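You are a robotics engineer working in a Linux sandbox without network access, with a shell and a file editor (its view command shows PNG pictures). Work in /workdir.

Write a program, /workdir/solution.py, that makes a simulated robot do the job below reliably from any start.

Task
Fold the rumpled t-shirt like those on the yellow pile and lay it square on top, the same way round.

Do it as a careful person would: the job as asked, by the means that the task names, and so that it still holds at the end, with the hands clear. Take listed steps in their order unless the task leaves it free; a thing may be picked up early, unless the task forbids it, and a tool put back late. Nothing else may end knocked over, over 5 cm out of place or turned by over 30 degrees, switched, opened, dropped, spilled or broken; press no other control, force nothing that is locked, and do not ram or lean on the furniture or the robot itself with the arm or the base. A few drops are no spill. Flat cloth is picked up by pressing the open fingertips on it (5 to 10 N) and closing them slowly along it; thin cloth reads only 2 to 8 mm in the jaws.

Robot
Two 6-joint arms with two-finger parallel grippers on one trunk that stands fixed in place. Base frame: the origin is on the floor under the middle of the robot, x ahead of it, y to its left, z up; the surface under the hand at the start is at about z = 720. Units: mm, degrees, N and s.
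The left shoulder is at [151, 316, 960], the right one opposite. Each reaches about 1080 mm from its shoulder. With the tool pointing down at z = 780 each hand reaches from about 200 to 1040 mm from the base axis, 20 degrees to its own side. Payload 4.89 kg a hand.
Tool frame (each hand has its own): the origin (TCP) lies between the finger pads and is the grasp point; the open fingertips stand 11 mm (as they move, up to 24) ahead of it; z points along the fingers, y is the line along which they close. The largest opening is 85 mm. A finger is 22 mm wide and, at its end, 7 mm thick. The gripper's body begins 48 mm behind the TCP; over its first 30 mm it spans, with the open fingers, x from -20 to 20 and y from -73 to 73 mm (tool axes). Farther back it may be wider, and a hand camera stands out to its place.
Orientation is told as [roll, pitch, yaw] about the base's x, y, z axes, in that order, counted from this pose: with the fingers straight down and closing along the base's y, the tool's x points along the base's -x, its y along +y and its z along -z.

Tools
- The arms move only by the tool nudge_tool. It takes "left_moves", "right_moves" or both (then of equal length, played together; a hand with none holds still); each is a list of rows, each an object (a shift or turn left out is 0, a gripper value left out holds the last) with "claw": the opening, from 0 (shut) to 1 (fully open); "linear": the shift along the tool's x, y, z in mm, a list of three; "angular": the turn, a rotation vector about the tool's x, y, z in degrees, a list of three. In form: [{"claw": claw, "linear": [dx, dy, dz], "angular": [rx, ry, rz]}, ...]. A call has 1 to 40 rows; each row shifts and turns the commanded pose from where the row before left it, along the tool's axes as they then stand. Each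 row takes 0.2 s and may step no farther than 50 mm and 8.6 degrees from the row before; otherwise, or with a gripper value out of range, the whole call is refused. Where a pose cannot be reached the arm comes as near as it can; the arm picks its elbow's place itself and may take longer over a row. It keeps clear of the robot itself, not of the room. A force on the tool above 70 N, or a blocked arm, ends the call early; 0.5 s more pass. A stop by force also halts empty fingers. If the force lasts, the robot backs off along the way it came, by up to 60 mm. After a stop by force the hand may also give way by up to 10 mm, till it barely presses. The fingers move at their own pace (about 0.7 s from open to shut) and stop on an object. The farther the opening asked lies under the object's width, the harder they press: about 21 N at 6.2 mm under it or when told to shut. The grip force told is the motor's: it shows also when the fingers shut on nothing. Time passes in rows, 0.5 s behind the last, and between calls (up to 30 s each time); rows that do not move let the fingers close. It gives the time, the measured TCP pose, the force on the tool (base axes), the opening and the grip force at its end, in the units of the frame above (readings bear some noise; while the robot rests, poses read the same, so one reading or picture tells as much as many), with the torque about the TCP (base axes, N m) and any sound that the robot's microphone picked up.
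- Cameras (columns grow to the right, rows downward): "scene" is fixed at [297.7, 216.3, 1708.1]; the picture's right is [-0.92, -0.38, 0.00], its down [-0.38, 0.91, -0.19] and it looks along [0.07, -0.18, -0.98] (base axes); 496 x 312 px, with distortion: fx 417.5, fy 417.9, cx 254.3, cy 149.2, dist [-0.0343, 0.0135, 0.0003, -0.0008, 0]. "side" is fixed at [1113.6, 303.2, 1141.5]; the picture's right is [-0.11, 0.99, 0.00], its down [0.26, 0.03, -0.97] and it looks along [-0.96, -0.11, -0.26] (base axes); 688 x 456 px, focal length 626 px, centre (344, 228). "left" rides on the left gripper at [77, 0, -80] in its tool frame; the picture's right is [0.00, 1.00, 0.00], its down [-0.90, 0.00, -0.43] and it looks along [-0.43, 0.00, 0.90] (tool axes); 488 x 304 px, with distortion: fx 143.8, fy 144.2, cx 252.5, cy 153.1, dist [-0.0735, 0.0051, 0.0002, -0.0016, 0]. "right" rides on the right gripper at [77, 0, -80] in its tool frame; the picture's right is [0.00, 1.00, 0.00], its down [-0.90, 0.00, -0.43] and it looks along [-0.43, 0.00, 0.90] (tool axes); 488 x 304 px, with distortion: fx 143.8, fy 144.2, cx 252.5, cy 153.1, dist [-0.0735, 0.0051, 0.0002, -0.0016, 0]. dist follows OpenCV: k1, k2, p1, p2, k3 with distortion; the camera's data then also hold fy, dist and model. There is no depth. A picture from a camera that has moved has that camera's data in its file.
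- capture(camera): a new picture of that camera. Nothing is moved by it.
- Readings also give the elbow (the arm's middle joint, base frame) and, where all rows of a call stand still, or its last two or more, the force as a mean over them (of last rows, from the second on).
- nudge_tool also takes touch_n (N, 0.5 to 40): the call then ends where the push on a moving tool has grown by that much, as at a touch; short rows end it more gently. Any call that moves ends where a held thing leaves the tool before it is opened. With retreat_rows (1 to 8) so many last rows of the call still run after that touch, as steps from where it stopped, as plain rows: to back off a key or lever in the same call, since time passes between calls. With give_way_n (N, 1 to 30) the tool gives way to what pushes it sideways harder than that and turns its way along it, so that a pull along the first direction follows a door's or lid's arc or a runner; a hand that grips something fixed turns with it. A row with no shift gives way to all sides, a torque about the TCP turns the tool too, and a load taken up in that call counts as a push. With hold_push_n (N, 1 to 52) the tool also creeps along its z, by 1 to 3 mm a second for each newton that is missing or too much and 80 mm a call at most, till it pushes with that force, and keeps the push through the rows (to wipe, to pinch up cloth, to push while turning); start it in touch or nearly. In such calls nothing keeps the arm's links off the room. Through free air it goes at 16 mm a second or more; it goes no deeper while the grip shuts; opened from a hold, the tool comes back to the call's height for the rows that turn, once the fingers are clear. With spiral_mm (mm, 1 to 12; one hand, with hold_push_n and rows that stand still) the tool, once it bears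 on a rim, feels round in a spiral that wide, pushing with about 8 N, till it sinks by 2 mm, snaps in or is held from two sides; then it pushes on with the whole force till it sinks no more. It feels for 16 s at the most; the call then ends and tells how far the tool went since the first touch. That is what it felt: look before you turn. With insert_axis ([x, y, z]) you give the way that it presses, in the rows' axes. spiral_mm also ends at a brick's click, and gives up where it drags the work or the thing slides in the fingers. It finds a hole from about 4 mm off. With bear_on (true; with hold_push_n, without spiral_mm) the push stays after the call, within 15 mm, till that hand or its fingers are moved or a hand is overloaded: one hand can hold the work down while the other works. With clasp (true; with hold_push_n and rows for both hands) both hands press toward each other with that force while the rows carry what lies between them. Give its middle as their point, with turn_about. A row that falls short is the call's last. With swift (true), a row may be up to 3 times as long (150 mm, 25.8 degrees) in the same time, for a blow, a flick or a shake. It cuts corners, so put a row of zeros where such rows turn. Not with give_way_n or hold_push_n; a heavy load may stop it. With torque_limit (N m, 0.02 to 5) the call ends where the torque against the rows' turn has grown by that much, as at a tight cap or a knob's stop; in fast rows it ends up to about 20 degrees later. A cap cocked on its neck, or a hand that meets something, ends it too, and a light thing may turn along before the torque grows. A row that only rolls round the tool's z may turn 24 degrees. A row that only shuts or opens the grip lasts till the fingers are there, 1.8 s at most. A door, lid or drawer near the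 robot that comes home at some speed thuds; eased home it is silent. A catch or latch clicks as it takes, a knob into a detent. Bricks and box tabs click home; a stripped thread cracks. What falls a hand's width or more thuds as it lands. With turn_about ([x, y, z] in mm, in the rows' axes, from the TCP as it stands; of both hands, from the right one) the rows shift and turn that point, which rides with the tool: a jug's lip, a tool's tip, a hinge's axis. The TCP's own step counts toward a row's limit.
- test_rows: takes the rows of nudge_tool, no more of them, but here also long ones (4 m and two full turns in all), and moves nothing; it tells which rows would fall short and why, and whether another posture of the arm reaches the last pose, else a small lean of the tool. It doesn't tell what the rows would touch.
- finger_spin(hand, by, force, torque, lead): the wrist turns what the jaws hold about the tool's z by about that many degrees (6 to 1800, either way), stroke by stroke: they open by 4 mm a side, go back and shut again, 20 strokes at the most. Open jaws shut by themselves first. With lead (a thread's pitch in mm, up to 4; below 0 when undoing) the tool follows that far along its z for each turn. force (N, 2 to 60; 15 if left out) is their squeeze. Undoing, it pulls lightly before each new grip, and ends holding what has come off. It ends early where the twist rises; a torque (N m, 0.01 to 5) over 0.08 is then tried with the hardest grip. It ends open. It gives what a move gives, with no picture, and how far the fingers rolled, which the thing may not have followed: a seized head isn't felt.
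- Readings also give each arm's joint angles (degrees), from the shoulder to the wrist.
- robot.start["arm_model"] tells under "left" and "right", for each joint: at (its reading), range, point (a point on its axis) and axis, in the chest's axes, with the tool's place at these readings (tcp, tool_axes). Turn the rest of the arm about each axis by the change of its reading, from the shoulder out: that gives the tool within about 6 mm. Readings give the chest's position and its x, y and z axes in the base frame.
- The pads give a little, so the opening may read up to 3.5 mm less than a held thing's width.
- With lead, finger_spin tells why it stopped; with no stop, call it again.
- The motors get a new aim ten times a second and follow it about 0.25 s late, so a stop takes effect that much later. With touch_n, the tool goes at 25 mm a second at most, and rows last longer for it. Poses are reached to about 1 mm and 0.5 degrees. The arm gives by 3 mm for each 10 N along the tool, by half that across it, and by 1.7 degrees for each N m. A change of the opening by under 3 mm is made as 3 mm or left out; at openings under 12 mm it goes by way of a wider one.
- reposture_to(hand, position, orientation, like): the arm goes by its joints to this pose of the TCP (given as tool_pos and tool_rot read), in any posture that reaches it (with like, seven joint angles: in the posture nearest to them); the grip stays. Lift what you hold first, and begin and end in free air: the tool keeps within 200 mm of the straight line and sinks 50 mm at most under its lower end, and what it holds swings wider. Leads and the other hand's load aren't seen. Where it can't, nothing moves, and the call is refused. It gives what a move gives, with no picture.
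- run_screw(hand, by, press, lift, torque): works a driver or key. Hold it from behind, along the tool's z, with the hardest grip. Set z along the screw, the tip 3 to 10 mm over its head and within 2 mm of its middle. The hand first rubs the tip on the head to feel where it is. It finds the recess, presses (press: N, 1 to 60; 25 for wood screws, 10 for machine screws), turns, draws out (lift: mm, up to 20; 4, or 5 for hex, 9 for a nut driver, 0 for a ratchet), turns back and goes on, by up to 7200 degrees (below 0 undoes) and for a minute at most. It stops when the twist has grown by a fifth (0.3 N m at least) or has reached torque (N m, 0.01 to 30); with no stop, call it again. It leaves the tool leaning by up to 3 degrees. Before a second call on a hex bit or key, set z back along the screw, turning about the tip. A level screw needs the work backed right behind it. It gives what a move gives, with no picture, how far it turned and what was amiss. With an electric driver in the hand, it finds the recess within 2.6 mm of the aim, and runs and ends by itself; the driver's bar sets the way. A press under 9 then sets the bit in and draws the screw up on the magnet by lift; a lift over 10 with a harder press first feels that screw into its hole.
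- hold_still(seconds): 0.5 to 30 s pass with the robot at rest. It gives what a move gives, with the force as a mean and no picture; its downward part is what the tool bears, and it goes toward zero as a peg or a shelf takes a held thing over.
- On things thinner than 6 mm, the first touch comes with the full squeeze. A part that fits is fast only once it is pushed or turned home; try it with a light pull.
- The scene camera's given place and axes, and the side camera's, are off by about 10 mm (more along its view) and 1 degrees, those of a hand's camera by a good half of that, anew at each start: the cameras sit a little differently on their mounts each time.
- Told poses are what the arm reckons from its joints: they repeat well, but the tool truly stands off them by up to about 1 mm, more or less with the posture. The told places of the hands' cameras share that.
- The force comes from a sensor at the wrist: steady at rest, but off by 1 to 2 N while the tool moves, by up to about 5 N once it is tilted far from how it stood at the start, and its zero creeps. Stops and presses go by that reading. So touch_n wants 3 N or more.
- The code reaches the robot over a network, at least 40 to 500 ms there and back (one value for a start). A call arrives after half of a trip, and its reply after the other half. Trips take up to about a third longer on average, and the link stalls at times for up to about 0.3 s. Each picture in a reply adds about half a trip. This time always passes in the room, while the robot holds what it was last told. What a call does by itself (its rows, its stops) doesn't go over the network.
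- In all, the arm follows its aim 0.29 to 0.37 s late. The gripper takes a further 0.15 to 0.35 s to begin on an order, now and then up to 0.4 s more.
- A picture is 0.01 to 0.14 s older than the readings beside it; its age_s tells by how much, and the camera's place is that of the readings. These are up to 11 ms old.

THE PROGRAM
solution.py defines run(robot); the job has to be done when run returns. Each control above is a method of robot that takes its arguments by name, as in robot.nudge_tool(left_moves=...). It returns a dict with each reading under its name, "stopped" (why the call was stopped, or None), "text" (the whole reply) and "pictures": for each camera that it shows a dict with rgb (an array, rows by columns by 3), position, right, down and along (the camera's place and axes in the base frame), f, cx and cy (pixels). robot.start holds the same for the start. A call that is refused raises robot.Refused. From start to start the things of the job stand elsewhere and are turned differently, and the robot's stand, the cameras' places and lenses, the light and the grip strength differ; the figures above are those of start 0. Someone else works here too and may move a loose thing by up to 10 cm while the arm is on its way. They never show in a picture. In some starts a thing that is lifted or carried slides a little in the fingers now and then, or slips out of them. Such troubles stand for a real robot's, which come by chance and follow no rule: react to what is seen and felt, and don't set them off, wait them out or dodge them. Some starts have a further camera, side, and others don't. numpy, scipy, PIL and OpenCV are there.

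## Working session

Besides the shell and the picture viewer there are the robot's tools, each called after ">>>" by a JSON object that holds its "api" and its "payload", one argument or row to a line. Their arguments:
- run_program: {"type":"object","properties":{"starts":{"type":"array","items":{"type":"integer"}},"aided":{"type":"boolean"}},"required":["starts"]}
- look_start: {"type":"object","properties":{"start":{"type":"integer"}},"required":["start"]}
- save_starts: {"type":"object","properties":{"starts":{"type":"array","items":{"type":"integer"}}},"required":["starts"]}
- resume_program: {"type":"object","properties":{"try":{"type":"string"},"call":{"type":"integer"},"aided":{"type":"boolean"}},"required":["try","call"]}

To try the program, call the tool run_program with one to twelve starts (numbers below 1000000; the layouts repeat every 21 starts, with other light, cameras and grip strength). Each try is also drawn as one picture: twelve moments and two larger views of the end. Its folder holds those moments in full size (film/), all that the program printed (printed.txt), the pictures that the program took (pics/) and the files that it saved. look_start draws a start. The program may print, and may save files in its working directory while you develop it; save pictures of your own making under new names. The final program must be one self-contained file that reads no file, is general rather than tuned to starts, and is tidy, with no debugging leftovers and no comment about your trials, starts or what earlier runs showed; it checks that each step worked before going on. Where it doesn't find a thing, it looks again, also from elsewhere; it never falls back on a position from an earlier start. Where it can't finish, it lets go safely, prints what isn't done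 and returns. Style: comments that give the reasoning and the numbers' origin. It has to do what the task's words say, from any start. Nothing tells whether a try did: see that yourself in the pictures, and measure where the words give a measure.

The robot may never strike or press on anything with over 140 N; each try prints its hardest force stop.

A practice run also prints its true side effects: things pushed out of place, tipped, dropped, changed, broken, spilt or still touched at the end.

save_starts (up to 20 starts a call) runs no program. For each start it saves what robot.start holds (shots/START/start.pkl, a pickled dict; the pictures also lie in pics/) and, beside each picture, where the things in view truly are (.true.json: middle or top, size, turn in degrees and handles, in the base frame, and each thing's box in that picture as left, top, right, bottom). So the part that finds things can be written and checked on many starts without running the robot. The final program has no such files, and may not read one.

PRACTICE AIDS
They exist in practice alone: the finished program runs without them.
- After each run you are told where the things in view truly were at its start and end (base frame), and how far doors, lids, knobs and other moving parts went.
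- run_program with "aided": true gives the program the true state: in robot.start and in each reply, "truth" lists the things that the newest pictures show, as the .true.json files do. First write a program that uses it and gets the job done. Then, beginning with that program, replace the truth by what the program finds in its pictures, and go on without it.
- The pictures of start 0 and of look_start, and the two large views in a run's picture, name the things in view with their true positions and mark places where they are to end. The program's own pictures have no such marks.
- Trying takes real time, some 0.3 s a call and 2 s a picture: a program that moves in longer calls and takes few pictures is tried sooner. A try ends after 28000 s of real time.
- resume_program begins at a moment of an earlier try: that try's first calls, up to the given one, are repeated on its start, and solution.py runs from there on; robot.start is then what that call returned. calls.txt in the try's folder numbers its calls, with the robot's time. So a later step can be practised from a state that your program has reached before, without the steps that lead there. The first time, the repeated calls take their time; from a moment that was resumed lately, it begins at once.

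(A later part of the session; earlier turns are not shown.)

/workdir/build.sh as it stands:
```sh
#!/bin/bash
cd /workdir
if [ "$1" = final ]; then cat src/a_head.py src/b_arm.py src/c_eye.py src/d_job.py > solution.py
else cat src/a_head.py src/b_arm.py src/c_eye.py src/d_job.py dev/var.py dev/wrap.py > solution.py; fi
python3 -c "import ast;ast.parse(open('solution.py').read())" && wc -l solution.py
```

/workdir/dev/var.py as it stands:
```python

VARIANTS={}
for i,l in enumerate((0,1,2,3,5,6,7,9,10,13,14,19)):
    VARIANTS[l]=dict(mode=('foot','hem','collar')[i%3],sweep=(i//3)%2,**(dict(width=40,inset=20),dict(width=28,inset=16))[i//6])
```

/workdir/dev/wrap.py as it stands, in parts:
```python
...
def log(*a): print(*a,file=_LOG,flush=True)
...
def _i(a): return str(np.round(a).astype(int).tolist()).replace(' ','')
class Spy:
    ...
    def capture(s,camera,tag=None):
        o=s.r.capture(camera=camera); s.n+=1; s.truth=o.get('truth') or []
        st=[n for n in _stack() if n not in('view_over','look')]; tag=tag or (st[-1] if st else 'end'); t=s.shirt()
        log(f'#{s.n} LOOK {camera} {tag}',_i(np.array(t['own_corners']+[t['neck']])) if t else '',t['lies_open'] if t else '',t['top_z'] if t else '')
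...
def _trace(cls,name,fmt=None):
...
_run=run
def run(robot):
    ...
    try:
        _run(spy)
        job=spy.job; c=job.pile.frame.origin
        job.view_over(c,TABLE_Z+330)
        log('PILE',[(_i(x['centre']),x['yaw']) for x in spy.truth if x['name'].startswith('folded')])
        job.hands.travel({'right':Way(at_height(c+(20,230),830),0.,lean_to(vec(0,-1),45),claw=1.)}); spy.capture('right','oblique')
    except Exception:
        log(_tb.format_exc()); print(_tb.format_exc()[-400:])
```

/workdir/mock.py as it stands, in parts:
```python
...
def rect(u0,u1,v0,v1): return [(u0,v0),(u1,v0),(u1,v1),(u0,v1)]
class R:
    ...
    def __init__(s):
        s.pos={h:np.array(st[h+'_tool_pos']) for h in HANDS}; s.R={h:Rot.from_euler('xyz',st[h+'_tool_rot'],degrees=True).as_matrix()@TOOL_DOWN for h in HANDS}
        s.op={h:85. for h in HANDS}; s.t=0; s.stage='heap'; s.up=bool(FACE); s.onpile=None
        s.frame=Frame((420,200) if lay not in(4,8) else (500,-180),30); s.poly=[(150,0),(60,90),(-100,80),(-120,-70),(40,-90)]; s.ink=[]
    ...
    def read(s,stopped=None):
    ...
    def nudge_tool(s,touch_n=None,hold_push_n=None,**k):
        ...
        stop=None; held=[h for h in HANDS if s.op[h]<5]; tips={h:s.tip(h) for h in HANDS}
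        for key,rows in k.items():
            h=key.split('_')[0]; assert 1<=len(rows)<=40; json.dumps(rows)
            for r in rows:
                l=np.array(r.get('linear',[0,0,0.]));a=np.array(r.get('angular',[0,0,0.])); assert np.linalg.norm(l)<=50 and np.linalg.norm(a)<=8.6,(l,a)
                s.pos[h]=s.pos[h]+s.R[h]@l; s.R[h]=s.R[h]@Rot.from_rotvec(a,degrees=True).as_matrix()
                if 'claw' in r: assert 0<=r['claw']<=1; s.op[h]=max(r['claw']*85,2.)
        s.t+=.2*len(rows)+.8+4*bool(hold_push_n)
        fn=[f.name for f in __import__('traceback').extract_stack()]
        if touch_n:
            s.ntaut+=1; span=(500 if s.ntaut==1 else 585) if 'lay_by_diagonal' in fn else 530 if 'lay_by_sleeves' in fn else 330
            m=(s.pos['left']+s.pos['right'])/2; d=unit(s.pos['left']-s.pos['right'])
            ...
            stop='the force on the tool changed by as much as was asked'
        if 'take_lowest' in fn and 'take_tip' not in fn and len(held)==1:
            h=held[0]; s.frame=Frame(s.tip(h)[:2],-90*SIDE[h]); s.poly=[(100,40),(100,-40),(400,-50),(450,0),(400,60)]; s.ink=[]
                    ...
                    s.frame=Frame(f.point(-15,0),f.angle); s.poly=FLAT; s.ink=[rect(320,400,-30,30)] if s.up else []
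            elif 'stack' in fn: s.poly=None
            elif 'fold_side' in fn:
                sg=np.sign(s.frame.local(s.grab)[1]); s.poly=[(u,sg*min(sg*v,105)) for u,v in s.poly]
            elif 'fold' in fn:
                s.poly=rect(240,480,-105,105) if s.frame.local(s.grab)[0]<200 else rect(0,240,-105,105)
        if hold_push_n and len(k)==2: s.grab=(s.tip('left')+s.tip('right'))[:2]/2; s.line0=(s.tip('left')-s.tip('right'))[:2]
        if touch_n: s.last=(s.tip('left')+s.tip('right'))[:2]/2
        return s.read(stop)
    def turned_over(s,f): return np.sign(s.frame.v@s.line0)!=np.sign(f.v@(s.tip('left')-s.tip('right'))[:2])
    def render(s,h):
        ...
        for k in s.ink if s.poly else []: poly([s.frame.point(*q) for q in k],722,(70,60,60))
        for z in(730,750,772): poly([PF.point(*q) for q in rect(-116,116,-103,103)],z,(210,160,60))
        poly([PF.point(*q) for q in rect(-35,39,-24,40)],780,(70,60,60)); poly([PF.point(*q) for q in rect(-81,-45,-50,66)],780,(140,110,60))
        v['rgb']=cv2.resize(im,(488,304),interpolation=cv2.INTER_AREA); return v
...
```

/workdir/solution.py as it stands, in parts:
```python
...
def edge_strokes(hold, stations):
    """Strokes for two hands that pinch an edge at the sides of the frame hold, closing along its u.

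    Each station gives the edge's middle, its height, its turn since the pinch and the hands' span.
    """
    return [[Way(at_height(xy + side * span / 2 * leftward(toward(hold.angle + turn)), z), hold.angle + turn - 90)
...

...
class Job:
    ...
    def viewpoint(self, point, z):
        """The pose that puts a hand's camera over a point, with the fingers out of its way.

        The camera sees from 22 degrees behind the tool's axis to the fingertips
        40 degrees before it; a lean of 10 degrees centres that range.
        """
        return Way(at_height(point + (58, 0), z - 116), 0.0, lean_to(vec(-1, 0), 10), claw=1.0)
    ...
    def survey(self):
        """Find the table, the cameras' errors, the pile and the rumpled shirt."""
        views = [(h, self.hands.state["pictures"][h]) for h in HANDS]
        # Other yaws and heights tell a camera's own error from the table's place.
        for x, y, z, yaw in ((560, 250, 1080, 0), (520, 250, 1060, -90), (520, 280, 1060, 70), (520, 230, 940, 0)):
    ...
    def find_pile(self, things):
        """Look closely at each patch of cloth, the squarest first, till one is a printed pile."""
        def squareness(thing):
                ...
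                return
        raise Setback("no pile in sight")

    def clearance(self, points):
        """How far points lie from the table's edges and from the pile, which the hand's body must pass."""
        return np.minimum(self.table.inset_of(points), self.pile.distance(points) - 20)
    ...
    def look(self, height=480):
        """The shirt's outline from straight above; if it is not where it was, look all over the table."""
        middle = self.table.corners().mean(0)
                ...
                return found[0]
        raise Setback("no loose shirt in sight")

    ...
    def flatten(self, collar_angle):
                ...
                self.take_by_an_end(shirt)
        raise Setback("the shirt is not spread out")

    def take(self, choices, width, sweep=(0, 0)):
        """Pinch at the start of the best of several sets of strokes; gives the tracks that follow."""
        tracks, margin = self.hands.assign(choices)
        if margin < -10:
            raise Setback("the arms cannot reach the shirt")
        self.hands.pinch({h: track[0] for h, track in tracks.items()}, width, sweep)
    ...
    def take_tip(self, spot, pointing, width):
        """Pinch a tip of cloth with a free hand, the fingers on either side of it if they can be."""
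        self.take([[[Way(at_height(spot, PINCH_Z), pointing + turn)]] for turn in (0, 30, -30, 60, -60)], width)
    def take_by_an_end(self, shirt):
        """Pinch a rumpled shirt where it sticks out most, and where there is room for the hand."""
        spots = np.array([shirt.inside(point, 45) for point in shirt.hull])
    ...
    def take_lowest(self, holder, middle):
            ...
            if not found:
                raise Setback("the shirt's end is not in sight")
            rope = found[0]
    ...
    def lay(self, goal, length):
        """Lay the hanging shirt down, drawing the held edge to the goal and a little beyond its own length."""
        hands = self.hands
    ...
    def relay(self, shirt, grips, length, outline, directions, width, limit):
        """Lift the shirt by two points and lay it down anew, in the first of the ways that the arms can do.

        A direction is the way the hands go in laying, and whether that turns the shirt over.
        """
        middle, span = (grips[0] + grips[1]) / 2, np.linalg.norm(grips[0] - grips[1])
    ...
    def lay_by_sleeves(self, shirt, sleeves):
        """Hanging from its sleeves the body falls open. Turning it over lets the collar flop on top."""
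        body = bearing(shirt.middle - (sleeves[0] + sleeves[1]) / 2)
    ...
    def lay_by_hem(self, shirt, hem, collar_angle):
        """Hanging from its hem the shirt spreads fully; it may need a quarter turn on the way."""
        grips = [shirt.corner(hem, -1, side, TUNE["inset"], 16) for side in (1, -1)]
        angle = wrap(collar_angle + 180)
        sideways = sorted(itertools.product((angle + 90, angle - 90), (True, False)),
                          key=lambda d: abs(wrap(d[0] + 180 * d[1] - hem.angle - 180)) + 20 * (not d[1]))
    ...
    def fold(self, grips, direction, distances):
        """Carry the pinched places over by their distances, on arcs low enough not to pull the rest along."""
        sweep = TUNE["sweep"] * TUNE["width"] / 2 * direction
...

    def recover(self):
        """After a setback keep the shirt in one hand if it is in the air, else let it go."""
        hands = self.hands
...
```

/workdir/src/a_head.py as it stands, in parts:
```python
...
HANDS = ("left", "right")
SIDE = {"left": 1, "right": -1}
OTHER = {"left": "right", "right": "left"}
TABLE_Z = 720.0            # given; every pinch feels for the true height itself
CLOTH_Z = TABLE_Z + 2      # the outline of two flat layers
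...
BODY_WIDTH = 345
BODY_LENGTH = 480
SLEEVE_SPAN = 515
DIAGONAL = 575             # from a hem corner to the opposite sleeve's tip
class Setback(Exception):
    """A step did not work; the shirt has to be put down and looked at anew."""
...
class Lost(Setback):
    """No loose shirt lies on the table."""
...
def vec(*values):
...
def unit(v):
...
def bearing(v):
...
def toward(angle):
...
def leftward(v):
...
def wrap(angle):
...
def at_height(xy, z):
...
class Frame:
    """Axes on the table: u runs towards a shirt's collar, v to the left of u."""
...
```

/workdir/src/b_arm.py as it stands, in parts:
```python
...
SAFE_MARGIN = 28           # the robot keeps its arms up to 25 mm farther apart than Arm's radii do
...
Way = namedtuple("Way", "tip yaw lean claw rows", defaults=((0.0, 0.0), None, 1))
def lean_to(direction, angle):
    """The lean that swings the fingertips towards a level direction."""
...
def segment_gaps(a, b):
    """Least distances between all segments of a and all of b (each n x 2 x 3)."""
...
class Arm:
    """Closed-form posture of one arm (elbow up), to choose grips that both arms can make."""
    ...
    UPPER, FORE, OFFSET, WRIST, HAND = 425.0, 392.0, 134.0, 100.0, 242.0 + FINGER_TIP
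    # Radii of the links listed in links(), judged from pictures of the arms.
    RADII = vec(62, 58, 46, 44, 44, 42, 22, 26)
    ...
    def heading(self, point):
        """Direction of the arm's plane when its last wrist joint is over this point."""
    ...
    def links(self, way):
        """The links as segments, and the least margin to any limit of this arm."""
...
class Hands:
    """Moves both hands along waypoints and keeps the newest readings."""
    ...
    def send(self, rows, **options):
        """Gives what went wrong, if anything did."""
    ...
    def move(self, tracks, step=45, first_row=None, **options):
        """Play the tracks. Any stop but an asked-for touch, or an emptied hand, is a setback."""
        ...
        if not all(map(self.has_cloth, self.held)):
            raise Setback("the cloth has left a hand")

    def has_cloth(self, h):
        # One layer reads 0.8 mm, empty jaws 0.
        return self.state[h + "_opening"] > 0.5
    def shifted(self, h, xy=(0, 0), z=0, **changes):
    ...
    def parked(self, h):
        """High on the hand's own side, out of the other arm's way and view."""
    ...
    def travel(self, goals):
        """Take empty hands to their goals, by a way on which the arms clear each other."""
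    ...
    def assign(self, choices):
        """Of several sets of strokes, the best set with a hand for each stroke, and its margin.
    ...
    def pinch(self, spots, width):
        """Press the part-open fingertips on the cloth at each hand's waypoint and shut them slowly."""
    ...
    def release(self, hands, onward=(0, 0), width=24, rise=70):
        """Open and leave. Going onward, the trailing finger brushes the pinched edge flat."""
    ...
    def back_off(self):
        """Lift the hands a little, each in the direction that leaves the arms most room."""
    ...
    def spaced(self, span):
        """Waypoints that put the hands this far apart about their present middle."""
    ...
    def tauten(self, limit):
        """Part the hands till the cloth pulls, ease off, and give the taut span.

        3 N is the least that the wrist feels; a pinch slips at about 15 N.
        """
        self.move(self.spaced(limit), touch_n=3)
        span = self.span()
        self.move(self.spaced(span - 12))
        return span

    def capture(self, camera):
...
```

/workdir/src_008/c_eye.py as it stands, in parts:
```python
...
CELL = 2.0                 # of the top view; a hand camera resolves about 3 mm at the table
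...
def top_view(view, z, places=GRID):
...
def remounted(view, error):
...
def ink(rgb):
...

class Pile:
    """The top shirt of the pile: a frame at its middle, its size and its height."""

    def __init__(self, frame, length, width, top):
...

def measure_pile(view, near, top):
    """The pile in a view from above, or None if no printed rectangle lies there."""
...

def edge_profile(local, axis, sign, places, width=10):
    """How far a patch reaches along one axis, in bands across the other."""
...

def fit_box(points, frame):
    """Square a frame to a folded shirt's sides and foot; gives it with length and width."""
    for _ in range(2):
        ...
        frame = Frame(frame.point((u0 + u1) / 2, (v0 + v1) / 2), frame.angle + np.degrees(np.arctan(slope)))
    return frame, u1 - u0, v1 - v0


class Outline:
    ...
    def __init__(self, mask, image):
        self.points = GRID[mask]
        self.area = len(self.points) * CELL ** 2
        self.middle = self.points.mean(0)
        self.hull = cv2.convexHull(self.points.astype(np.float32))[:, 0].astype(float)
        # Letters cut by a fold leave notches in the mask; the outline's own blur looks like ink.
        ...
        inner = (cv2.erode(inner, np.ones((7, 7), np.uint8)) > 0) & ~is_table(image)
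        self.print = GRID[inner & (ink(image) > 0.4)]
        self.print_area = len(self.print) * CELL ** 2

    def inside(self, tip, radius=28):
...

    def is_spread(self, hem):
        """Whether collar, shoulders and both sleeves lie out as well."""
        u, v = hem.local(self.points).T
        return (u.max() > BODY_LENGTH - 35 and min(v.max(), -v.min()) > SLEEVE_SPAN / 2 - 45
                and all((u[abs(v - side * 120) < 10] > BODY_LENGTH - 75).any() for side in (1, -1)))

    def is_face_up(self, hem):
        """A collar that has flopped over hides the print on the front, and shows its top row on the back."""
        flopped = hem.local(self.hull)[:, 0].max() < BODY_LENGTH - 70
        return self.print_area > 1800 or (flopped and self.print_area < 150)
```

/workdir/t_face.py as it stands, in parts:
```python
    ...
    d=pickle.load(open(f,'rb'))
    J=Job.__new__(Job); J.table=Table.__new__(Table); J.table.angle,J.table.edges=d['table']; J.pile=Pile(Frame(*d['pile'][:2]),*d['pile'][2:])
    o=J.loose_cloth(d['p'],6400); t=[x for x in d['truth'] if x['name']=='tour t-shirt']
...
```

```bash
cd /workdir && python3 - <<'E'
p='src/c_eye.py'; s=open(p).read()
s=s.replace('''class Pile:
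    """The top shirt of the pile: a frame at its middle, its size and its height."""
''','''class Folded:
    """A folded shirt, such as the pile's top one: a frame at its middle, its size and its height."""
''')
a=s.index('def measure_pile('); b=s.index('def edge_profile(')
s=s[:a]+'''def cloth_near(view, near, z):
    """The points of the pile-sized patch of cloth that lies about there, if any."""
    for patch in patches(opened(is_cloth(top_view(view, z)), 3), 150 * 150):
        if np.linalg.norm(GRID[patch].mean(0) - near) < 160:
            return GRID[patch]
    return None


def measure_pile(view, near, top):
    """The pile in a view from above, or None if no printed rectangle lies there."""
    points = cloth_near(view, near, top - 8)      # its outline lies half a shirt's thickness lower
    if points is None:
        return None
    turn = cv2.minAreaRect(points.astype(np.float32))[2]
    emblem, match = find_print(view, top, Frame(points.mean(0), 0), turn + 90 * np.arange(4))
    pile = fit_box(points, Frame(points.mean(0), emblem.angle), top)
    return pile if match > 0.6 and 0.85 < len(points) * CELL ** 2 / (pile.length * pile.width) < 1.1 else None


'''+s[b:]
s=s.replace('''def fit_box(points, frame):
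    """Square a frame to a folded shirt's sides and foot; gives it with length and width."""''','''def fit_box(points, frame, top):
    """The rectangle that is square to a folded shirt's sides and foot."""''')
s=s.replace('''    return frame, u1 - u0, v1 - v0
''','''    return Folded(frame, u1 - u0, v1 - v0, top)
''')
s=s.replace('''        self.area = len(self.points) * CELL ** 2
''','''        self.area = len(self.points) * CELL ** 2
        self.red = image[..., 0]
''')
s=s.replace('''        self.print = GRID[inner & (ink(image) > 0.4)]
        self.print_area = len(self.print) * CELL ** 2
''','''        self.print_area = (inner & (ink(image) > 0.4)).sum() * CELL ** 2
''')
a=s.index('\n    def is_spread(')
s=s[:a]+'''    def is_spread(self, hem):
        """Whether collar, shoulders and both sleeves lie out as well."""
        u, v = hem.local(self.points).T
        return (u.max() > BODY_LENGTH - 35 and min(v.max(), -v.min()) > SLEEVE_SPAN / 2 - 45
                and all((u[abs(v - side * 120) < 10] > BODY_LENGTH - 75).any() for side in (1, -1)))

    def is_face_up(self, hem):
        """The print covers 4000 square mm, unless the collar has flopped over.

        The flap then hides it on a shirt that lies face up, and on one that lies
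        face down it shows the top row of letters as a dark stretch along the fold.
        """
        if self.print_area > 1800:
            return True
        right, left = edge_profile(hem.local(self.points), 0, 1, (-70, 70), 30)
        if not min(right, left) < BODY_LENGTH - 70:
            return False
        v, depth = np.meshgrid(np.arange(-84, 85, 2.0), np.arange(6, 15, 2.0))
        u = (right + left) / 2 + (left - right) * v / 140 - depth
        cells = (hem.origin + u[..., None] * hem.u + v[..., None] * hem.v - GRID[0, 0]) / CELL
        red = ndimage.map_coordinates(self.red, np.moveaxis(cells, -1, 0), order=1)
        return red[abs(v) < 32].mean() > 0.88 * red[abs(v) > 54].mean()

    def side_edge(self, hem, side):
        """A frame that runs along one side from the hem, and how far that side is from straight."""
        local = hem.local(self.points)
        us = np.arange(25, 410, 16.0)
        edge = edge_profile(local, 1, side, us)
        slope = slope_of(us, edge)
        offset = np.nanmedian(edge - slope * us)
        frame = Frame(hem.point(0, offset), hem.angle + np.degrees(np.arctan(slope)))
        return frame, abs(np.nan_to_num(edge - slope * us - offset, nan=99)).max()
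'''
open(p,'w').write(s)
E
cat > src/d_job.py <<'E'


# ---------------------------------------------------------------- the job

TUNE = dict(shoulders=20, hem=20, land=0, land_z=20, wipe=15)

TIME_LIMIT = 400
PINCH_Z = TABLE_Z + 4      # the pressing does the last millimetres
SHARED_SPOT = vec(540, 0)  # the middle of what both upright tools reach
BITE = 28                  # a pinch this wide holds well and leaves no lasting roll
BRUSH = 30                 # the way that an opened finger brushes on over a pinched edge


def footprint(*half):
    """Points all along an outline, given by its left half."""
    corners = np.array(half + tuple((u, -v) for u, v in reversed(half)), float)
    return np.concatenate([np.linspace(a, b, 5)[:-1] for a, b in zip(corners, np.roll(corners, -1, 0))])


# The table that the shirt and the hands need in laying it down; u runs from the hands the way they went.
TRAILED = footprint((-20, 20), (-200, 90), (-420, 90), (-490, 40))
WIDE_LAID = footprint((25, 295), (-90, 295), (-200, 190), (-375, 175))
SLEEVES_LAID = footprint((25, 265), (-90, 265), (-200, 175), (-375, 175))
HEM_LAID = footprint((25, 180), (-150, 175), (-285, 220), (-355, 260), (-415, 170), (-460, 50))


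def edge_strokes(hold, stations):
    """Strokes for two hands that pinch an edge at the sides of the frame hold, closing along its u.

    Each station gives the edge's middle, its height, its turn since the pinch and the hands' span.
    """
    return [[Way(at_height(xy + side * span / 2 * leftward(toward(hold.angle + turn)), z), hold.angle + turn - 90)
             for xy, z, turn, span in stations] for side in (1, -1)]


def part(tracks, first, last=None):
    return {h: track[first:last] for h, track in tracks.items()}


class Job:
    def __init__(self, robot):
        self.hands = Hands(robot)
        self.mounts = {h: np.zeros(6) for h in HANDS}
        self.table = self.pile = self.shirt_at = None
        self.misses = 0        # pinches in a row that took nothing

    # ------------------------------------------------------------ looking

    def picture(self, h):
        return remounted(self.hands.capture(h), self.mounts[h])

    def viewpoint(self, point, z):
        """The pose that puts a hand's camera over a point, with the fingers out of its way.

        The camera sees from 22 degrees behind the tool's axis to the fingertips
        40 degrees before it; a lean of 10 degrees centres that range.
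        """
        return Way(at_height(point + (68, 0), z - 116), 0.0, lean_to(vec(-1, 0), 10), claw=1.0)

    def view_over(self, point, z):
        h = "left" if point[1] > 0 else "right"
        base = self.hands.arms[h].base[:2]
        point = base + unit(point - base) * np.clip(np.linalg.norm(point - base), 260, 720)
        self.hands.travel({h: self.viewpoint(point, z), OTHER[h]: self.hands.parked(OTHER[h])})
        return self.picture(h)

    def views_of_print(self, middle):
        """A view from above, the height of the print there, and how sure that height is."""
        aside = self.view_over(middle + (0, 130), TABLE_Z + 360)
        above = self.view_over(middle, TABLE_Z + 360)
        return (above, *print_height(above, aside, middle))

    def survey(self, ahead=520):
        """Find the table, the cameras' errors, the pile and the rumpled shirt."""
        views = [(h, self.hands.robot.start["pictures"][h]) for h in HANDS]
        # Other yaws and heights tell a camera's own error from the table's place.
        for x, y, z, yaw in ((40, 250, 1080, 0), (0, 250, 1060, -90), (0, 280, 1060, 70), (0, 230, 940, 0)):
            self.hands.travel({h: Way(vec(ahead + x, y * SIDE[h], z), yaw * SIDE[h], claw=1.0) for h in HANDS})
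            views += [(h, self.hands.capture(h)) for h in HANDS]
        self.table = Table([view for _, view in views])
        self.mounts = self.table.calibrate(views)
        # Fingers and arms hide parts of each view, so the views vote; 40 mm is half a heap's height.
        tops = [top_view(remounted(view, self.mounts[h]), TABLE_Z + 40) for h, view in views]
        cloth, table = (sum(test(top).astype(int) for top in tops) for test in (is_cloth, is_table))
        things = patches(opened((cloth > table) & (self.table.inset_of(GRID) > 0), 15), 120 * 120)
        self.pile = self.find_pile(things)
        middles = [GRID[thing].mean(0) for thing in things]
        self.shirt_at = next((m for m in middles if self.pile.distance(m) > 0), SHARED_SPOT)

    def find_pile(self, things):
        """Look closely at each patch of cloth, the squarest first, till one is a printed pile."""
        def squareness(thing):
            return thing.sum() * CELL ** 2 / np.prod(cv2.minAreaRect(GRID[thing].astype(np.float32))[1])

        for thing in sorted(things, key=squareness, reverse=True):
            middle = GRID[thing].mean(0)
            view, top, agreement = self.views_of_print(middle)
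            pile = measure_pile(view, middle, top) if agreement > 0.6 else None
            if pile:
                return pile
        raise Setback("no pile in sight")

    def check_pile(self):
        """Measure the pile anew, as someone may have moved it."""
        for _ in range(3):
            near = self.pile.frame.origin
            pile = measure_pile(self.view_over(near, TABLE_Z + 360), near, self.pile.top)
            if not pile:
                return self.survey()
            self.pile = pile
            if np.linalg.norm(pile.frame.origin - near) < 30:
                return

    def clearance(self, points):
        """How far points lie from the table's edges and from the pile, which the hand's body must pass."""
        return np.minimum(self.table.inset_of(points), self.pile.distance(points) - 20)

    def loose_cloth(self, view, least_area, z=CLOTH_Z):
        image = top_view(view, z)
        mask = opened(is_cloth(image), 3) & (self.table.inset_of(GRID) > 0) & ~self.pile.cover(view)
        return [Outline(patch, image) for patch in patches(mask, least_area)]

    def look(self, height=510, z=CLOTH_Z):
        """The shirt's outline from straight above; if it is not where it was, look all over the table."""
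        middle = self.table.corners().mean(0)
        for spot in [self.shirt_at] + [middle + (corner - middle) / 2 for corner in self.table.corners()]:
            for _ in range(3):
                found = self.loose_cloth(self.view_over(spot, TABLE_Z + height), 80 * 80, z)
                if not found:
                    break
                self.shirt_at = (found[0].hull.min(0) + found[0].hull.max(0)) / 2
                if (abs(self.shirt_at - spot) < (45, 120)).all():
                    break
                spot = self.shirt_at
            if found:
                return found[0]
        raise Lost("no loose shirt in sight")

    def place(self, outline, angle, leeway=20, near=SHARED_SPOT):
        """A frame, turned about as asked, in which the outline lies on free table near a spot."""
        middles = near + np.mgrid[-120:121:10, -300:301:10].reshape(2, -1).T
        centre = (outline.min(0) + outline.max(0)) / 2
        best, best_score = None, -np.inf
        for turn in range(-leeway, leeway + 1, 5):
            axes = Frame((0, 0), angle + turn)
            offsets = (outline - centre) @ np.array([axes.u, axes.v])
            free = self.clearance(middles[:, None] + offsets).min(1)
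            scores = np.minimum(free, 45) - 0.8 * abs(turn) - 0.001 * (((middles - near) * (2, 1)) ** 2).sum(1)
            if scores.max() > best_score:
                best, best_score = Frame(middles[scores.argmax()] - axes.point(*centre), axes.angle), scores.max()
        return best

    # ------------------------------------------------------------ pinching

    def bite(self):
        """The width of the next pinch: wider after each miss."""
        return BITE + 8 * self.misses

    def inset(self):
        """How far inside an edge to pinch, so that the outer finger stands just on it."""
        return self.bite() / 2 + 2

    def take(self, choices, extra_width=0):
        """Pinch at the start of the best of several sets of strokes; gives the tracks that follow."""
        tracks, margin = self.hands.assign(choices)
        if margin < 5:
            raise Setback("the arms cannot reach the shirt")
        try:
            self.hands.pinch({h: track[0] for h, track in tracks.items()}, self.bite() + extra_width)
        except Miss:
            self.misses = min(self.misses + 1, 3)
            raise
        self.misses = 0
        return part(tracks, 1)

    def take_tip(self, shirt, tip, pointing, z=PINCH_Z):
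        """Pinch a tip of cloth with a free hand, the fingers on either side of it if they can be."""
        spot = at_height(shirt.inside(tip, self.bite()), z)
        self.take([[[Way(spot, pointing + turn)]] for turn in (0, 30, -30, 60, -60)], 6)

    def insist(self, step, *arguments):
        """Do a step that looks and then pinches; after a miss, look and pinch again."""
        for _ in range(2):
            try:
                return step(*arguments)
            except Miss:
                pass
        return step(*arguments)

    # ------------------------------------------------------------ spreading the shirt

    def flatten(self):
        """Work the shirt till it lies flat on its face with its collar towards the robot."""
        while self.hands.state["t"] < TIME_LIMIT:
            if self.hands.held:
                self.stretch_out()
            shirt = self.look()
            hem = shirt.hem()
            sleeves = None if hem else shirt.sleeves()
            if hem and shirt.is_spread(hem) and not shirt.is_face_up(hem) and abs(wrap(hem.angle - 180)) < 45:
                return hem
            if hem:
                self.lay_by_hem(shirt, hem)
            elif sleeves:
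                self.lay_by_sleeves(shirt, sleeves)
            else:
                self.take_by_an_end(shirt)
        raise Setback("the shirt is not spread out")

    def take_by_an_end(self, shirt):
        """Pinch a rumpled shirt where it sticks out most, and where there is room for the hand."""
        scores = (np.linalg.norm(shirt.hull - shirt.middle, axis=1) + 4 * np.minimum(self.clearance(shirt.hull), 50)
                  - np.maximum(np.linalg.norm(shirt.hull - SHARED_SPOT, axis=1) - 300, 0))
        tip = shirt.hull[scores.argmax()]
        self.take_tip(shirt, tip, bearing(tip - shirt.middle))

    def stretch_out(self):
        """From any hold, get two far ends of the shirt and lay it down by them.

        What hangs lowest is what lies farthest along the cloth. Taking that with
        the other hand, again and again, leads to both sleeves or to a sleeve and
        the opposite hem corner: the only pairs that stretch beyond the sleeves' span.
        """
        hands = self.hands
        goal = self.place(WIDE_LAID, 0, 15)
        hang = goal.point(-400, 0)
        for _ in range(6):
            holder, = hands.held
            lane = self.place(TRAILED, 90 * SIDE[holder], 30)
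            self.trail(holder, lane)
            self.insist(self.take_trailing_end, OTHER[holder], lane)
            span = min(hands.span(), SLEEVE_SPAN - 20)
            hands.move({h: [hands.shifted(h, z=max(0, 860 - hands.at[h].tip[2])),
                            Way(at_height(hang + SIDE[h] * span / 2 * goal.v, TABLE_Z + 385), -90 * SIDE[h])]
                        for h in HANDS})
            if hands.tauten(DIAGONAL - 25) > SLEEVE_SPAN + 10:
                return self.lay(goal, 330)
            # With the hands near each other, the end that is let go falls clear of the pile.
            hands.move(hands.spaced(280))
            hands.release([holder], 50 * SIDE[holder] * goal.v, 60, 20)
        raise Setback("no two far ends found")

    def trail(self, holder, lane):
        """Let the shirt hang from one hand and trail its end along the lane, under the other's camera."""
        hands, free = self.hands, OTHER[holder]
        yaw, landing = -45 * SIDE[holder], lane.point(-440, 0)
        away = hands.parked(free)._replace(tip=vec(330, 620 * SIDE[free], 1060))
        self.shirt_at = lane.point(-220, 0)
        hands.move({holder: [hands.shifted(holder, z=max(0, 950 - hands.at[holder].tip[2])),
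                             Way(at_height(self.shirt_at, TABLE_Z + 470), yaw),
                             Way(at_height(landing, TABLE_Z + DIAGONAL + 15), yaw),
                             Way(at_height(lane.origin, TABLE_Z + 220), yaw)],
                    free: [hands.parked(free), away, away, self.viewpoint(landing, TABLE_Z + 380)]})

    def take_trailing_end(self, h, lane):
        if self.misses:
            self.hands.travel({h: self.viewpoint(lane.point(-440, 0), TABLE_Z + 380)})
        for shirt in self.loose_cloth(self.picture(h), 40 * 40):
            tip = shirt.farthest(-lane.u)
            if abs(lane.local(tip)[1]) < 200 and lane.local(tip)[0] < -100:
                return self.take_tip(shirt, tip, lane.angle + 180)
        raise Setback("the shirt's end is not in sight")

    def lay(self, goal, length):
        """Lay the hanging shirt down, drawing the held edge to the goal and a little beyond its own length."""
        hands = self.hands
        middle = (hands.at["left"].tip + hands.at["right"].tip) / 2
        # The hands start off level, so that the lowest end trails as it touches down.
        stations = [middle + at_height(100 * goal.u, -80), at_height(goal.origin, TABLE_Z + 6)]
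        hands.move({h: [hands.at[h]._replace(tip=hands.at[h].tip - middle + s) for s in stations] for h in HANDS})
        hands.release(HANDS, BRUSH * goal.u)
        self.shirt_at = goal.point(-length / 2, 0)

    def relay(self, shirt, grips, length, outline, directions, extra_width, limit):
        """Lift the shirt by two points and lay it down anew, in the first of the ways that the arms can do.

        A direction is the way the hands go in laying, and whether that turns the shirt over.
        """
        middle, span = (grips[0] + grips[1]) / 2, np.linalg.norm(grips[0] - grips[1])
        normal = leftward(unit(grips[0] - grips[1]))
        hold = Frame(middle, bearing(normal * np.sign((middle - shirt.middle) @ normal)))
        for (angle, over), shift in itertools.product(directions, ((0, 0), (50, -60), (50, 60))):
            # Half a turn would cross the arms.
            if abs(wrap(angle + 180 * over - hold.angle)) > 140:
                continue
            goal = self.place(outline, angle, near=SHARED_SPOT + shift)
            turn = wrap(goal.angle + 180 * over - hold.angle)
            hang, top = goal.point(-length - 40, 0), length + 15
            stations = [(middle, PINCH_Z, 0, span)]
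            stations += [(middle + (hang - middle) * way, TABLE_Z + top * rise, turn * turned, span - 6)
                         for way, rise, turned in ((0.3, 0.45, 0), (0.55, 0.75, 1 / 3), (0.8, 0.95, 2 / 3), (1, 1, 1))]
            strokes = edge_strokes(hold, stations + [(goal.origin, PINCH_Z, turn, span)])
            if self.hands.assign([strokes])[1] > SAFE_MARGIN:
                self.hands.move(part(self.take([strokes], extra_width), 0, -1))
                self.hands.tauten(limit)
                return self.lay(goal, length)
        self.take_by_an_end(shirt)

    def lay_by_sleeves(self, shirt, sleeves):
        """Hanging from its sleeves the body falls open. Turning it over lets the collar flop on top."""
        body = bearing(shirt.middle - (sleeves[0] + sleeves[1]) / 2)
        angles = sorted((0, 180, 90, -90), key=lambda a: abs(wrap(a - body)) + 40 * (a % 180 != 0))
        self.relay(shirt, sleeves, 370, SLEEVES_LAID, [(a, True) for a in angles[:2]], 14, SLEEVE_SPAN + 10)

    def lay_by_hem(self, shirt, hem):
        """Hanging from its hem the shirt spreads fully; it may need a quarter turn on the way.

        The sleeves come to lie out when the shirt is turned over, so a quarter turn should end face up.
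        """
        grips = [shirt.corner(hem, -1, side, self.inset(), 16) for side in (1, -1)]
        face_up = shirt.is_face_up(hem)
        directions = [(0, face_up)] + [(angle, over) for over in (not face_up, face_up) for angle in (90, -90)]
        self.relay(shirt, grips, BODY_LENGTH - 15, HEM_LAID, directions, 0, BODY_WIDTH + 10)

    # ------------------------------------------------------------ folding

    def fold(self, grips, direction, distances):
        """Carry the pinched places over by their distances, on arcs low enough not to pull the rest along."""
        strokes = []
        for grip, distance in zip(grips, distances):
            stroke = [Way(at_height(grip, PINCH_Z), bearing(direction) - 90)]
            for phase in np.linspace(0, np.pi, 7)[1:]:
                xy = grip + direction * distance * (1 - np.cos(phase)) / 2
                z = TABLE_Z + 10 * phase / np.pi + 0.375 * distance * np.sin(phase)
                stroke.append(stroke[0]._replace(tip=at_height(xy, z)))
            strokes.append(stroke)
        self.hands.move(self.take([strokes]), step=35)
        self.hands.release(HANDS, BRUSH * direction)

    def fold_side(self, frame, side):
        """Fold one side in by its hem corner and its sleeve; the frame lies at the middle of the hem."""
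        shirt = self.look()
        widths = self.pile.width - vec(TUNE["hem"], TUNE["shoulders"])
        lines = widths / 2
        if side < 0:
            edge, crookedness = shirt.side_edge(frame, 1)
            if crookedness > 15 or abs(frame.local(edge.point(240, 0))[1] - lines.mean()) > 25:
                raise Setback("the first side is not folded straight")
            frame = Frame(edge.point(0, -lines[0]), edge.angle - np.degrees((lines[1] - lines[0]) / 370))
        grips = [shirt.corner(frame, -1, side, 18, self.inset()),
                 shirt.inside(shirt.farthest(side * frame.v + 0.35 * frame.u), 17 + self.bite())]
        self.fold(grips, -side * frame.v, [2 * (side * frame.local(grip)[1] - line) for grip, line in zip(grips, lines)])

    def fold_in_half(self, angle):
        """Bring the hem up to the collar."""
        shirt = self.look()
        strip = fit_box(shirt.points, Frame(shirt.middle, angle), CLOTH_Z)
        frame = strip.frame
        u, v = frame.local(shirt.hull).T
        if strip.length < BODY_LENGTH - 45 or strip.width < self.pile.width - 40 or 2 * abs(v).max() > self.pile.width + 15:
            raise Setback("the sides are not folded to the pile's width")
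        grips = [shirt.corner(frame, -1, side, self.inset(), 24) for side in (1, -1)]
        # The collar's points stand 18 mm above the back of the neck.
        self.fold(grips, frame.u, [u.max() - 18 - strip.length / 2 - 2 * frame.local(grip)[0] for grip in grips])
        self.shirt_at = frame.point(strip.length / 4, 0)

    # ------------------------------------------------------------ onto the pile

    def stack(self, angle):
        """Lift the packet by its foot, hang it over the pile's collar edge and lower it face up."""
        pile = self.pile
        shirt = self.look(330, TABLE_Z + 14)
        packet = fit_box(shirt.points, Frame(shirt.middle, angle), TABLE_Z + 28)
        if abs(packet.length - pile.length) > 30 or packet.distance(shirt.hull).max() > 22:
            raise Setback("the folded shirt is not square")
        grips = [shirt.corner(packet.frame, -1, side, self.inset(), 19) for side in (1, -1)]
        middle, span = (grips[0] + grips[1]) / 2, np.linalg.norm(grips[0] - grips[1])
        hold = Frame(middle, packet.frame.angle + 180)
        goal = Frame(pile.frame.origin, pile.frame.angle + 180)
        turn = wrap(pile.frame.angle - hold.angle)
        hanging = packet.length - 8
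        high = pile.top + hanging + 20
        stations = [(middle, PINCH_Z, 0, span), (hold.point(-0.3 * hanging, 0), TABLE_Z + 0.6 * hanging, 0, span),
                    (hold.point(-0.7 * hanging, 0), high, 0, span), (goal.point(-pile.length / 2 - 25, 0), high, turn, span)]
        for slant in (97, 75, 55, 35, 15, 0):
            u, z = (hanging - 35 * min(1, slant / 55)) * toward(slant)
            stations.append((goal.point(u - packet.length / 2 + TUNE["land"], 0), pile.top + z + TUNE["land_z"], turn, span))
        # Close to the robot the wrists may have to lean away from it, the left one first.
        choices = []
        for leans in ((0, 0), (15, 0), (22, 15), (30, 30)):
            shares = np.clip((np.arange(len(stations)) - 4) / 3, 0, 1)
            choices.append([[way._replace(lean=lean_to(goal.u, lean * share)) for way, share in zip(stroke, shares)]
                            for stroke, lean in zip(edge_strokes(hold, stations), leans)])
        tracks = self.take(choices)
        self.hands.move(part(tracks, 0, 3), step=40)
        self.hands.move(part(tracks, 3), step=25)
        self.hands.release(HANDS, TUNE["wipe"] * goal.u)

    def fault_on_pile(self):
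        """What is wrong with the shirt on the pile, or None."""
        pile = self.pile
        view, height, agreement = self.views_of_print(pile.frame.origin)
        emblem, match = find_print(view, height, pile.frame, pile.frame.angle + np.arange(-12, 13, 2))
        along, across = pile.frame.local(emblem.origin) - PRINT_PLACE
        points = cloth_near(view, pile.frame.origin, pile.top + 10)
        beyond = np.inf if points is None else np.sort(pile.distance(points))[-10]
        self.seen = (height - pile.top, agreement, match, along, across, wrap(emblem.angle - pile.frame.angle), beyond)
        if agreement < 0.6 or match < 0.7 or not 8 < height - pile.top < 45:
            return "the shirt does not lie smooth and face up on the pile"
        if max(abs(along), abs(across), beyond) > 20 or abs(wrap(emblem.angle - pile.frame.angle)) > 8:
            return "the shirt does not lie square on the pile"
        return None

    def take_off_pile(self):
        """Pinch the shirt in the middle and lift it straight up, lest it drag the pile's top one along."""
        hands, pile = self.hands, self.pile
        # The pressing feels its way down from above the highest heap that a shirt makes.
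        self.take([[[Way(at_height(pile.frame.point(50, 0), pile.top + 55), pile.frame.angle + turn)]] for turn in (0, 90)], 14)
        holder, = hands.held
        hands.move({holder: [hands.shifted(holder, z=440)]})

    # ------------------------------------------------------------ the whole

    def recover(self, trouble):
        """After a setback keep the shirt in one hand if it is in the air, else let it go."""
        hands = self.hands
        raised = [h for h in hands.held if hands.has_cloth(h) and hands.at[h].tip[2] > TABLE_Z + 110]
        hands.held = set(sorted(raised, key=lambda h: self.clearance(hands.at[h].tip[:2]))[-1:])
        hands.send({h: [{"claw": 0.5}] for h in HANDS if h not in hands.held})
        try:
            hands.back_off()
        except Setback:
            hands.held = {h for h in hands.held if hands.has_cloth(h)}

    def attempt(self):
        """Spread, fold and stack the shirt; gives what is wrong with it then, or None."""
        try:
            hem = self.flatten()
        except Lost:
            return self.fault_on_pile()
        for side in (1, -1):
            self.insist(self.fold_side, hem, side)
        self.insist(self.fold_in_half, hem.angle)
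        self.check_pile()
        self.insist(self.stack, hem.angle)
        return self.fault_on_pile()

    def work(self):
        """Gives what is left undone, or None."""
        self.survey()
        fault, setbacks = "the shirt is not folded", 0
        while self.hands.state["t"] < TIME_LIMIT and setbacks < 8:
            try:
                fault = self.attempt()
                if not fault or self.hands.state["t"] > TIME_LIMIT - 250:
                    break
                self.insist(self.take_off_pile)
            except Setback as trouble:
                fault, setbacks = str(trouble), setbacks + 1
                self.recover(trouble)
        return fault


PRINT_PLACE = vec(-20, 8)


def run(robot):
    job = Job(robot)
    fault = job.work()
    print("Not done: " + fault if fault else "The shirt lies folded on the pile.")
E
sed -i 's/Pile(Frame/Folded(Frame/; s/exec(\x27\x27.join(open(\x27\/workdir\/src\/\x27+f).read() for f in(\x27a_head.py\x27,\x27b_arm.py\x27,\x27c_eye.py\x27)))/&/' v.py t_face.py && python3 t_face.py 'runs/008_start*' && python3 - <<'E'
import sys,glob,pickle
exec(''.join(open('/workdir/src/'+f).read() for f in('a_head.py','b_arm.py','c_eye.py','d_job.py')))
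for f in sorted(glob.glob('/workdir/runs/008_start*/look_*_flatten_*.pkl')):
    d=pickle.load(open(f,'rb'))
    J=Job.__new__(Job); J.table=Table.__new__(Table); J.table.angle,J.table.edges=d['table']; J.pile=Folded(Frame(*d['pile'][:2]),*d['pile'][2:])
    o=J.loose_cloth(d['p'],6400); t=[x for x in d['truth'] if x['name']=='tour t-shirt']
    if not o or not t: continue
    o=o[0]; hm=o.hem()
    if not hm: continue
    K=np.array(t[0]['own_corners'])[:,:2]; up=hm.local(K[0])[1]>hm.local(K[1])[1]
    print(f.split('start')[1][:12],int(up),int(o.is_face_up(hm)),'' if up==o.is_face_up(hm) else 'WRONG',end=' | ')
E
```

```text
0/look_087_f 0 0  | 0/look_097_f 1 1  | 0/look_107_f 0 0  | 0/look_117_f 0 0  | 1/look_073_f 0 0  | 1/look_075_f 0 0  | 1/look_085_f 1 1  | 1/look_131_f 1 1  | 1/look_141_f 0 0  | 14/look_052_ 0 0  | 14/look_062_ 1 1  | 14/look_121_ 0 0  | 14/look_131_ 1 1  | 19/look_088_ 0 0  | 19/look_098_ 1 1  | 19/look_108_ 0 0  | 19/look_118_ 0 0  | 2/look_061_f 1 1  | 3/look_098_f 0 0  | 3/look_108_f 1 1  | 3/look_110_f 1 1  | 3/look_120_f 0 0  | 3/look_122_f 0 0  | 3/look_132_f 0 0  | 5/look_052_f 0 0  | 5/look_062_f 1 1  | 5/look_072_f 0 0  | 5/look_082_f 0 0  | 7/look_052_f 1 1  | 7/look_062_f 0 0  | 9/look_089_f 0 0  | 9/look_099_f 1 1  | 9/look_109_f 0 0  | 9/look_119_f 0 0  | 9/look_129_f 0 0  | 
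```

```bash
cd /workdir && python3 - <<'E'
p='src/b_arm.py'; s=open(p).read()
s=s.replace('''            raise Setback("the cloth has left a hand")

''','''            raise Setback("the cloth has left a hand")
        return bool(trouble)

''')
s=s.replace('''        """Part the hands till the cloth pulls, ease off, and give the taut span.
''','''        """Part the hands up to a limit, ease off if the cloth pulls, and give the span reached.
''')
s=s.replace('''        self.move(self.spaced(limit), touch_n=3)
        span = self.span()
        self.move(self.spaced(span - 12))
''','''        pulled = self.move(self.spaced(limit), touch_n=3)
        span = self.span()
        if pulled:
            self.move(self.spaced(span - 12))
''')
open(p,'w').write(s)
p='src/d_job.py'; s=open(p).read()
s=s.replace("hands.tauten(DIAGONAL - 25)","hands.tauten(DIAGONAL - 10)")
s=s.replace("def recover(self, trouble):","def recover(self):").replace("self.recover(trouble)","self.recover()")
open(p,'w').write(s)

p='dev/wrap.py'; s=open(p).read()
s=s.replace("if n not in('view_over','look')]","if n not in('view_over','look','views_of_print','insist')]")
s=s.replace("_HEAPS=","""_trace(Outline,'side_edge',lambda s,r,f,*a:(np.round(f.local(np.array([r[0].point(30,0),r[0].point(400,0)]))[:,1]).tolist(),round(r[1])))
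_trace(Job,'check_pile',lambda s,r:(_i(s.pile.frame.origin),round(s.pile.frame.angle,1),round(s.pile.length),round(s.pile.width),s.pile.top))
_trace(Job,'fault_on_pile',lambda s,r:(r,'h,agree,match,along,across,angle,beyond',np.round(s.seen,2).tolist()))
for _n in('fold_side','fold_in_half','stack','flatten','stretch_out','take'): _trace(Job,_n)
_fit=fit_box
def fit_box(points,frame,top):
    b=_fit(points,frame,top); l=b.frame.local(points); us=np.linspace(-b.length/2+25,b.length/2-45,4)
    log('  <box>',_i(b.frame.origin),round(b.frame.angle,1),round(b.length),round(b.width),'out',round(b.distance(points).max()),'widths',_i(np.nan_to_num(edge_profile(l,1,1,us)-edge_profile(l,1,-1,us))))
    return b
_HEAPS=""")
a=s.index('    try:\n        _run(spy)')
s=s[:a]+'''    try:
        _run(spy)
        job=spy.job; c=job.pile.frame.origin
        log('PILE',[(_i(x['centre']),x['yaw']) for x in spy.truth if x['name'].startswith('folded')])
        if hasattr(job,'seen'):
            print(np.round(job.seen,2).tolist())
            job.hands.travel({'right':Way(at_height(c+(20,230),830),0.,lean_to(vec(0,-1),45),claw=1.)}); spy.capture('right','oblique')
            if job.hands.state['t']<EXTRA:
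                job.insist(job.take_off_pile); job.stretch_out(); job.look(); job.check_pile()
                log('PILE',[(_i(x['centre']),x['yaw']) for x in spy.truth if x['name'].startswith('folded')])
    except Exception:
        log(_tb.format_exc()); print(_tb.format_exc()[-400:])
'''
open(p,'w').write(s)
open('dev/var.py','w').write('''
EXTRA=290
VARIANTS={}
for i,l in enumerate((0,1,2,3,5,6,7,9,10,13,14,19)):
    VARIANTS[l]=(dict(shoulders=20,hem=20),dict(shoulders=14,hem=28))[i%2]|(dict(wipe=15),dict(wipe=0))[(i//2)%2]
''')
p='mock.py'; s=open(p).read()
s=s.replace("'lay_by_diagonal'","'stretch_out'").replace("if 'take_lowest' in fn and 'take_tip' not in fn and len(held)==1:","if 'trail' in fn and len(held)==1:")
s=s.replace("sg*min(sg*v,105)","sg*min(sg*v,95)").replace("rect(240,480,-105,105) if s.frame.local(s.grab)[0]<200 else rect(0,240,-105,105)","rect(240,480,-95,95)")
s=s.replace("            elif 'stack' in fn: s.poly=None","            elif 'stack' in fn: s.poly=None; s.ptop=805")
s=s.replace("780,(70,60,60))","s.ptop,(70,60,60))").replace("780,(140,110,60))","s.ptop,(140,110,60))").replace("s.onpile=None","s.ptop=780; s.ends=None")
s=s.replace("for z in(730,750,772)","for z in(730,750,772,s.ptop-8)")
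s=s.replace("        if touch_n: s.last=","        if 'take_off_pile' in fn: s.ptop=780\n        if touch_n: s.last=")
s=s.replace('''        for key,rows in k.items():
            h=key.split('_')[0]; assert 1<=len(rows)<=40; json.dumps(rows)
            for r in rows:
''','''        worst=(999,)
        for i in range(len(next(iter(k.values())))):
            if i: worst=min(worst,s.gap()+(i,))
            for key,rows in k.items():
                h=key.split('_')[0]; assert 1<=len(rows)<=40; json.dumps(rows); r=rows[i]
''')
s=s.replace("        s.t+=.2*len(rows)","        worst=min(worst,s.gap()+(i,))\n        if worst[0]<30: S.log('   TIGHT',worst); print('TIGHT',[f.name for f in __import__('traceback').extract_stack() if 'solution' in f.filename and f.name not in('traced','run','work','attempt','send','nudge_tool')],worst)\n        s.t+=.2*len(rows)")
s=s.replace("    def turned_over(","""    def gap(s):
        L=[]
        for h in HANDS:
            A=Arm(st,h); A.orientation=lambda w,h=h:s.R[h]; yaw=bearing(-s.R[h][:,0]); hd=A.heading(s.tip(h)); L.append(A.links(Way(s.tip(h),hd+wrap(yaw-hd))))
        g=segment_gaps(L[0][0],L[1][0])-Arm.RADII[:,None]-Arm.RADII[None]; i,j=np.unravel_index(g.argmin(),g.shape); N='shoulder upper fore w1 w2 hand jaws cam'.split()
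        return min((round(g.min()),N[i]+'-'+N[j]),(round(L[0][1])+10,'left limit'),(round(L[1][1])+10,'right limit'))
    def turned_over(""")
open(p,'w').write(s)
E
./build.sh && (python3 mock.py 0 1; cut -c1-200 tmp/mock/log.txt | grep -v "^#.*move\|^#.*pinch" | tail -70)
```

```text
1355 solution.py
table [ 178. -803.  881.  443.]
0 {'shoulders': 20, 'hem': 20, 'wipe': 15}
TIGHT ['insist', 'stack', 'release', 'move'] (13, 'jaws-shoulder', 5)
TIGHT ['fault_on_pile', 'views_of_print', 'view_over', 'travel', 'move'] (15, 'jaws-shoulder', 1)
The shirt lies folded on the pile.
[24.0, 1.0, 0.94, -0.0, -0.0, 0.0, 2.59]
cpu 7.1 t 293
#5 LOOK left survey   
#6 LOOK right survey   
#8 LOOK left survey   
#9 LOOK right survey   
#11 LOOK left survey   
#12 LOOK right survey   
#14 LOOK right find_pile   
#16 LOOK right find_pile   
  <box> [370,-327] 14.0 233 206 out 0 widths [206,206,207,207]
  <survey> (np.float64(0.0), '[177,-807,882,444]', {'left': [0.0, 0.0, 0.0, -0.1, 0.1, 0.1], 'right': [0.0, -0.0, 0.0, 0.1, -0.3, 0.1]}, 'pile', '[370,-327]', np.float64(14.0), 233, 206, np.float64(78
#18 LOOK left flatten   
  <hem> None
  <sleeves> None
  <assign> (301, {'left': ('[534,266,724]', 29, '[534,266,724]')})
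  <place> ('[725,50]', 0)
  <place> ('[560,315]', 90)
#23 LOOK right take_trailing_end   
  <assign> (294, {'right': ('[561,-118,724]', 90, '[561,-118,724]')})
  <tauten> 500
  <place> ('[550,-225]', -90)
#33 LOOK left take_trailing_end   
  <assign> (267, {'left': ('[549,208,724]', -90, '[549,208,724]')})
  <tauten> 585
#43 LOOK left flatten   
  <hem> None
  <sleeves> [[463,-80],[704,326]]
  <place> ('[715,40]', 0)
  <assign> (231, {'right': ('[463,-80,724]', 59, '[715,-196,724]'), 'left': ('[704,326,724]', 59, '[715,276,724]')})
  <assign> (231, {'right': ('[463,-80,724]', 59, '[715,-196,724]'), 'left': ('[704,326,724]', 59, '[715,276,724]')})
  <tauten> 530
#53 LOOK left flatten   
  <hem> ('[345,40]', np.float64(-0.0), 'spread', np.False_, 'up', np.True_, 'ink', np.float64(0.0), 'area', 133900.0)
  <place> ('[738,110]', 0)
  <assign> (125, {'right': ('[361,-117,724]', 90, '[738,-47,724]'), 'left': ('[361,197,724]', -90, '[738,267,724]')})
  <assign> (125, {'right': ('[361,-117,724]', 90, '[738,-47,724]'), 'left': ('[361,197,724]', -90, '[738,267,724]')})
  <tauten> 330
#63 LOOK left flatten   
  <hem> ('[753,109]', np.float64(-180.0), 'spread', True, 'up', False, 'ink', np.float64(0.0), 'area', 173752.0)
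#65 LOOK left fold_side   
  <assign> (91, {'left': ('[735,-47,724]', 0, '[735,79,730]'), 'right': ('[382,-120,724]', 0, '[382,152,730]')})
#72 LOOK left fold_side   
  <side_edge> ([94.0, 94.0], 2)
  <assign> (49, {'left': ('[735,267,724]', 0, '[735,136,730]'), 'right': ('[381,339,724]', 0, '[381,64,730]')})
#79 LOOK left fold_in_half   
  <box> [513,110] -180.0 480 190 out 1 widths [190,190,190,190]
  <assign> (56, {'right': ('[737,37,724]', 90, '[306,37,730]'), 'left': ('[737,181,724]', -90, '[306,181,730]')})
#86 LOOK right check_pile   
  <box> [370,-327] 14.0 233 207 out 0 widths [207,207,206,207]
  <check_pile> ('[370,-327]', np.float64(14.0), 233, 207, np.float64(780.0))
#88 LOOK left stack   
  <box> [393,109] -180.0 232 184 out -1 widths [182,182,182,184]
  <assign> (46, {'left': ('[493,182,724]', -90, '[247,-282,800]'), 'right': ('[493,36,724]', 90, '[283,-424,800]')})
   TIGHT (13, 'jaws-shoulder', 5)
   TIGHT (15, 'jaws-shoulder', 1)
#96 LOOK right fault_on_pile   
#98 LOOK right fault_on_pile   
  <fault_on_pile> (None, 'h,agree,match,along,across,angle,beyond', [24.0, 1.0, 0.94, -0.0, -0.0, 0.0, 2.59])
PILE []
#100 LOOK right oblique   
  <assign> (231, {'right': ('[418,-315,835]', 14, '[418,-315,835]')})
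  <place> ('[725,50]', 0)
  <place> ('[550,-225]', -90)
#106 LOOK left take_trailing_end   
  <assign> (267, {'left': ('[549,208,724]', -90, '[549,208,724]')})
  <tauten> 585
#116 LOOK left end   
#118 LOOK right check_pile   
  <box> [370,-327] 14.0 233 207 out 0 widths [207,207,207,206]
  <check_pile> ('[370,-327]', np.float64(14.0), 233, 207, np.float64(780.0))
PILE []
```

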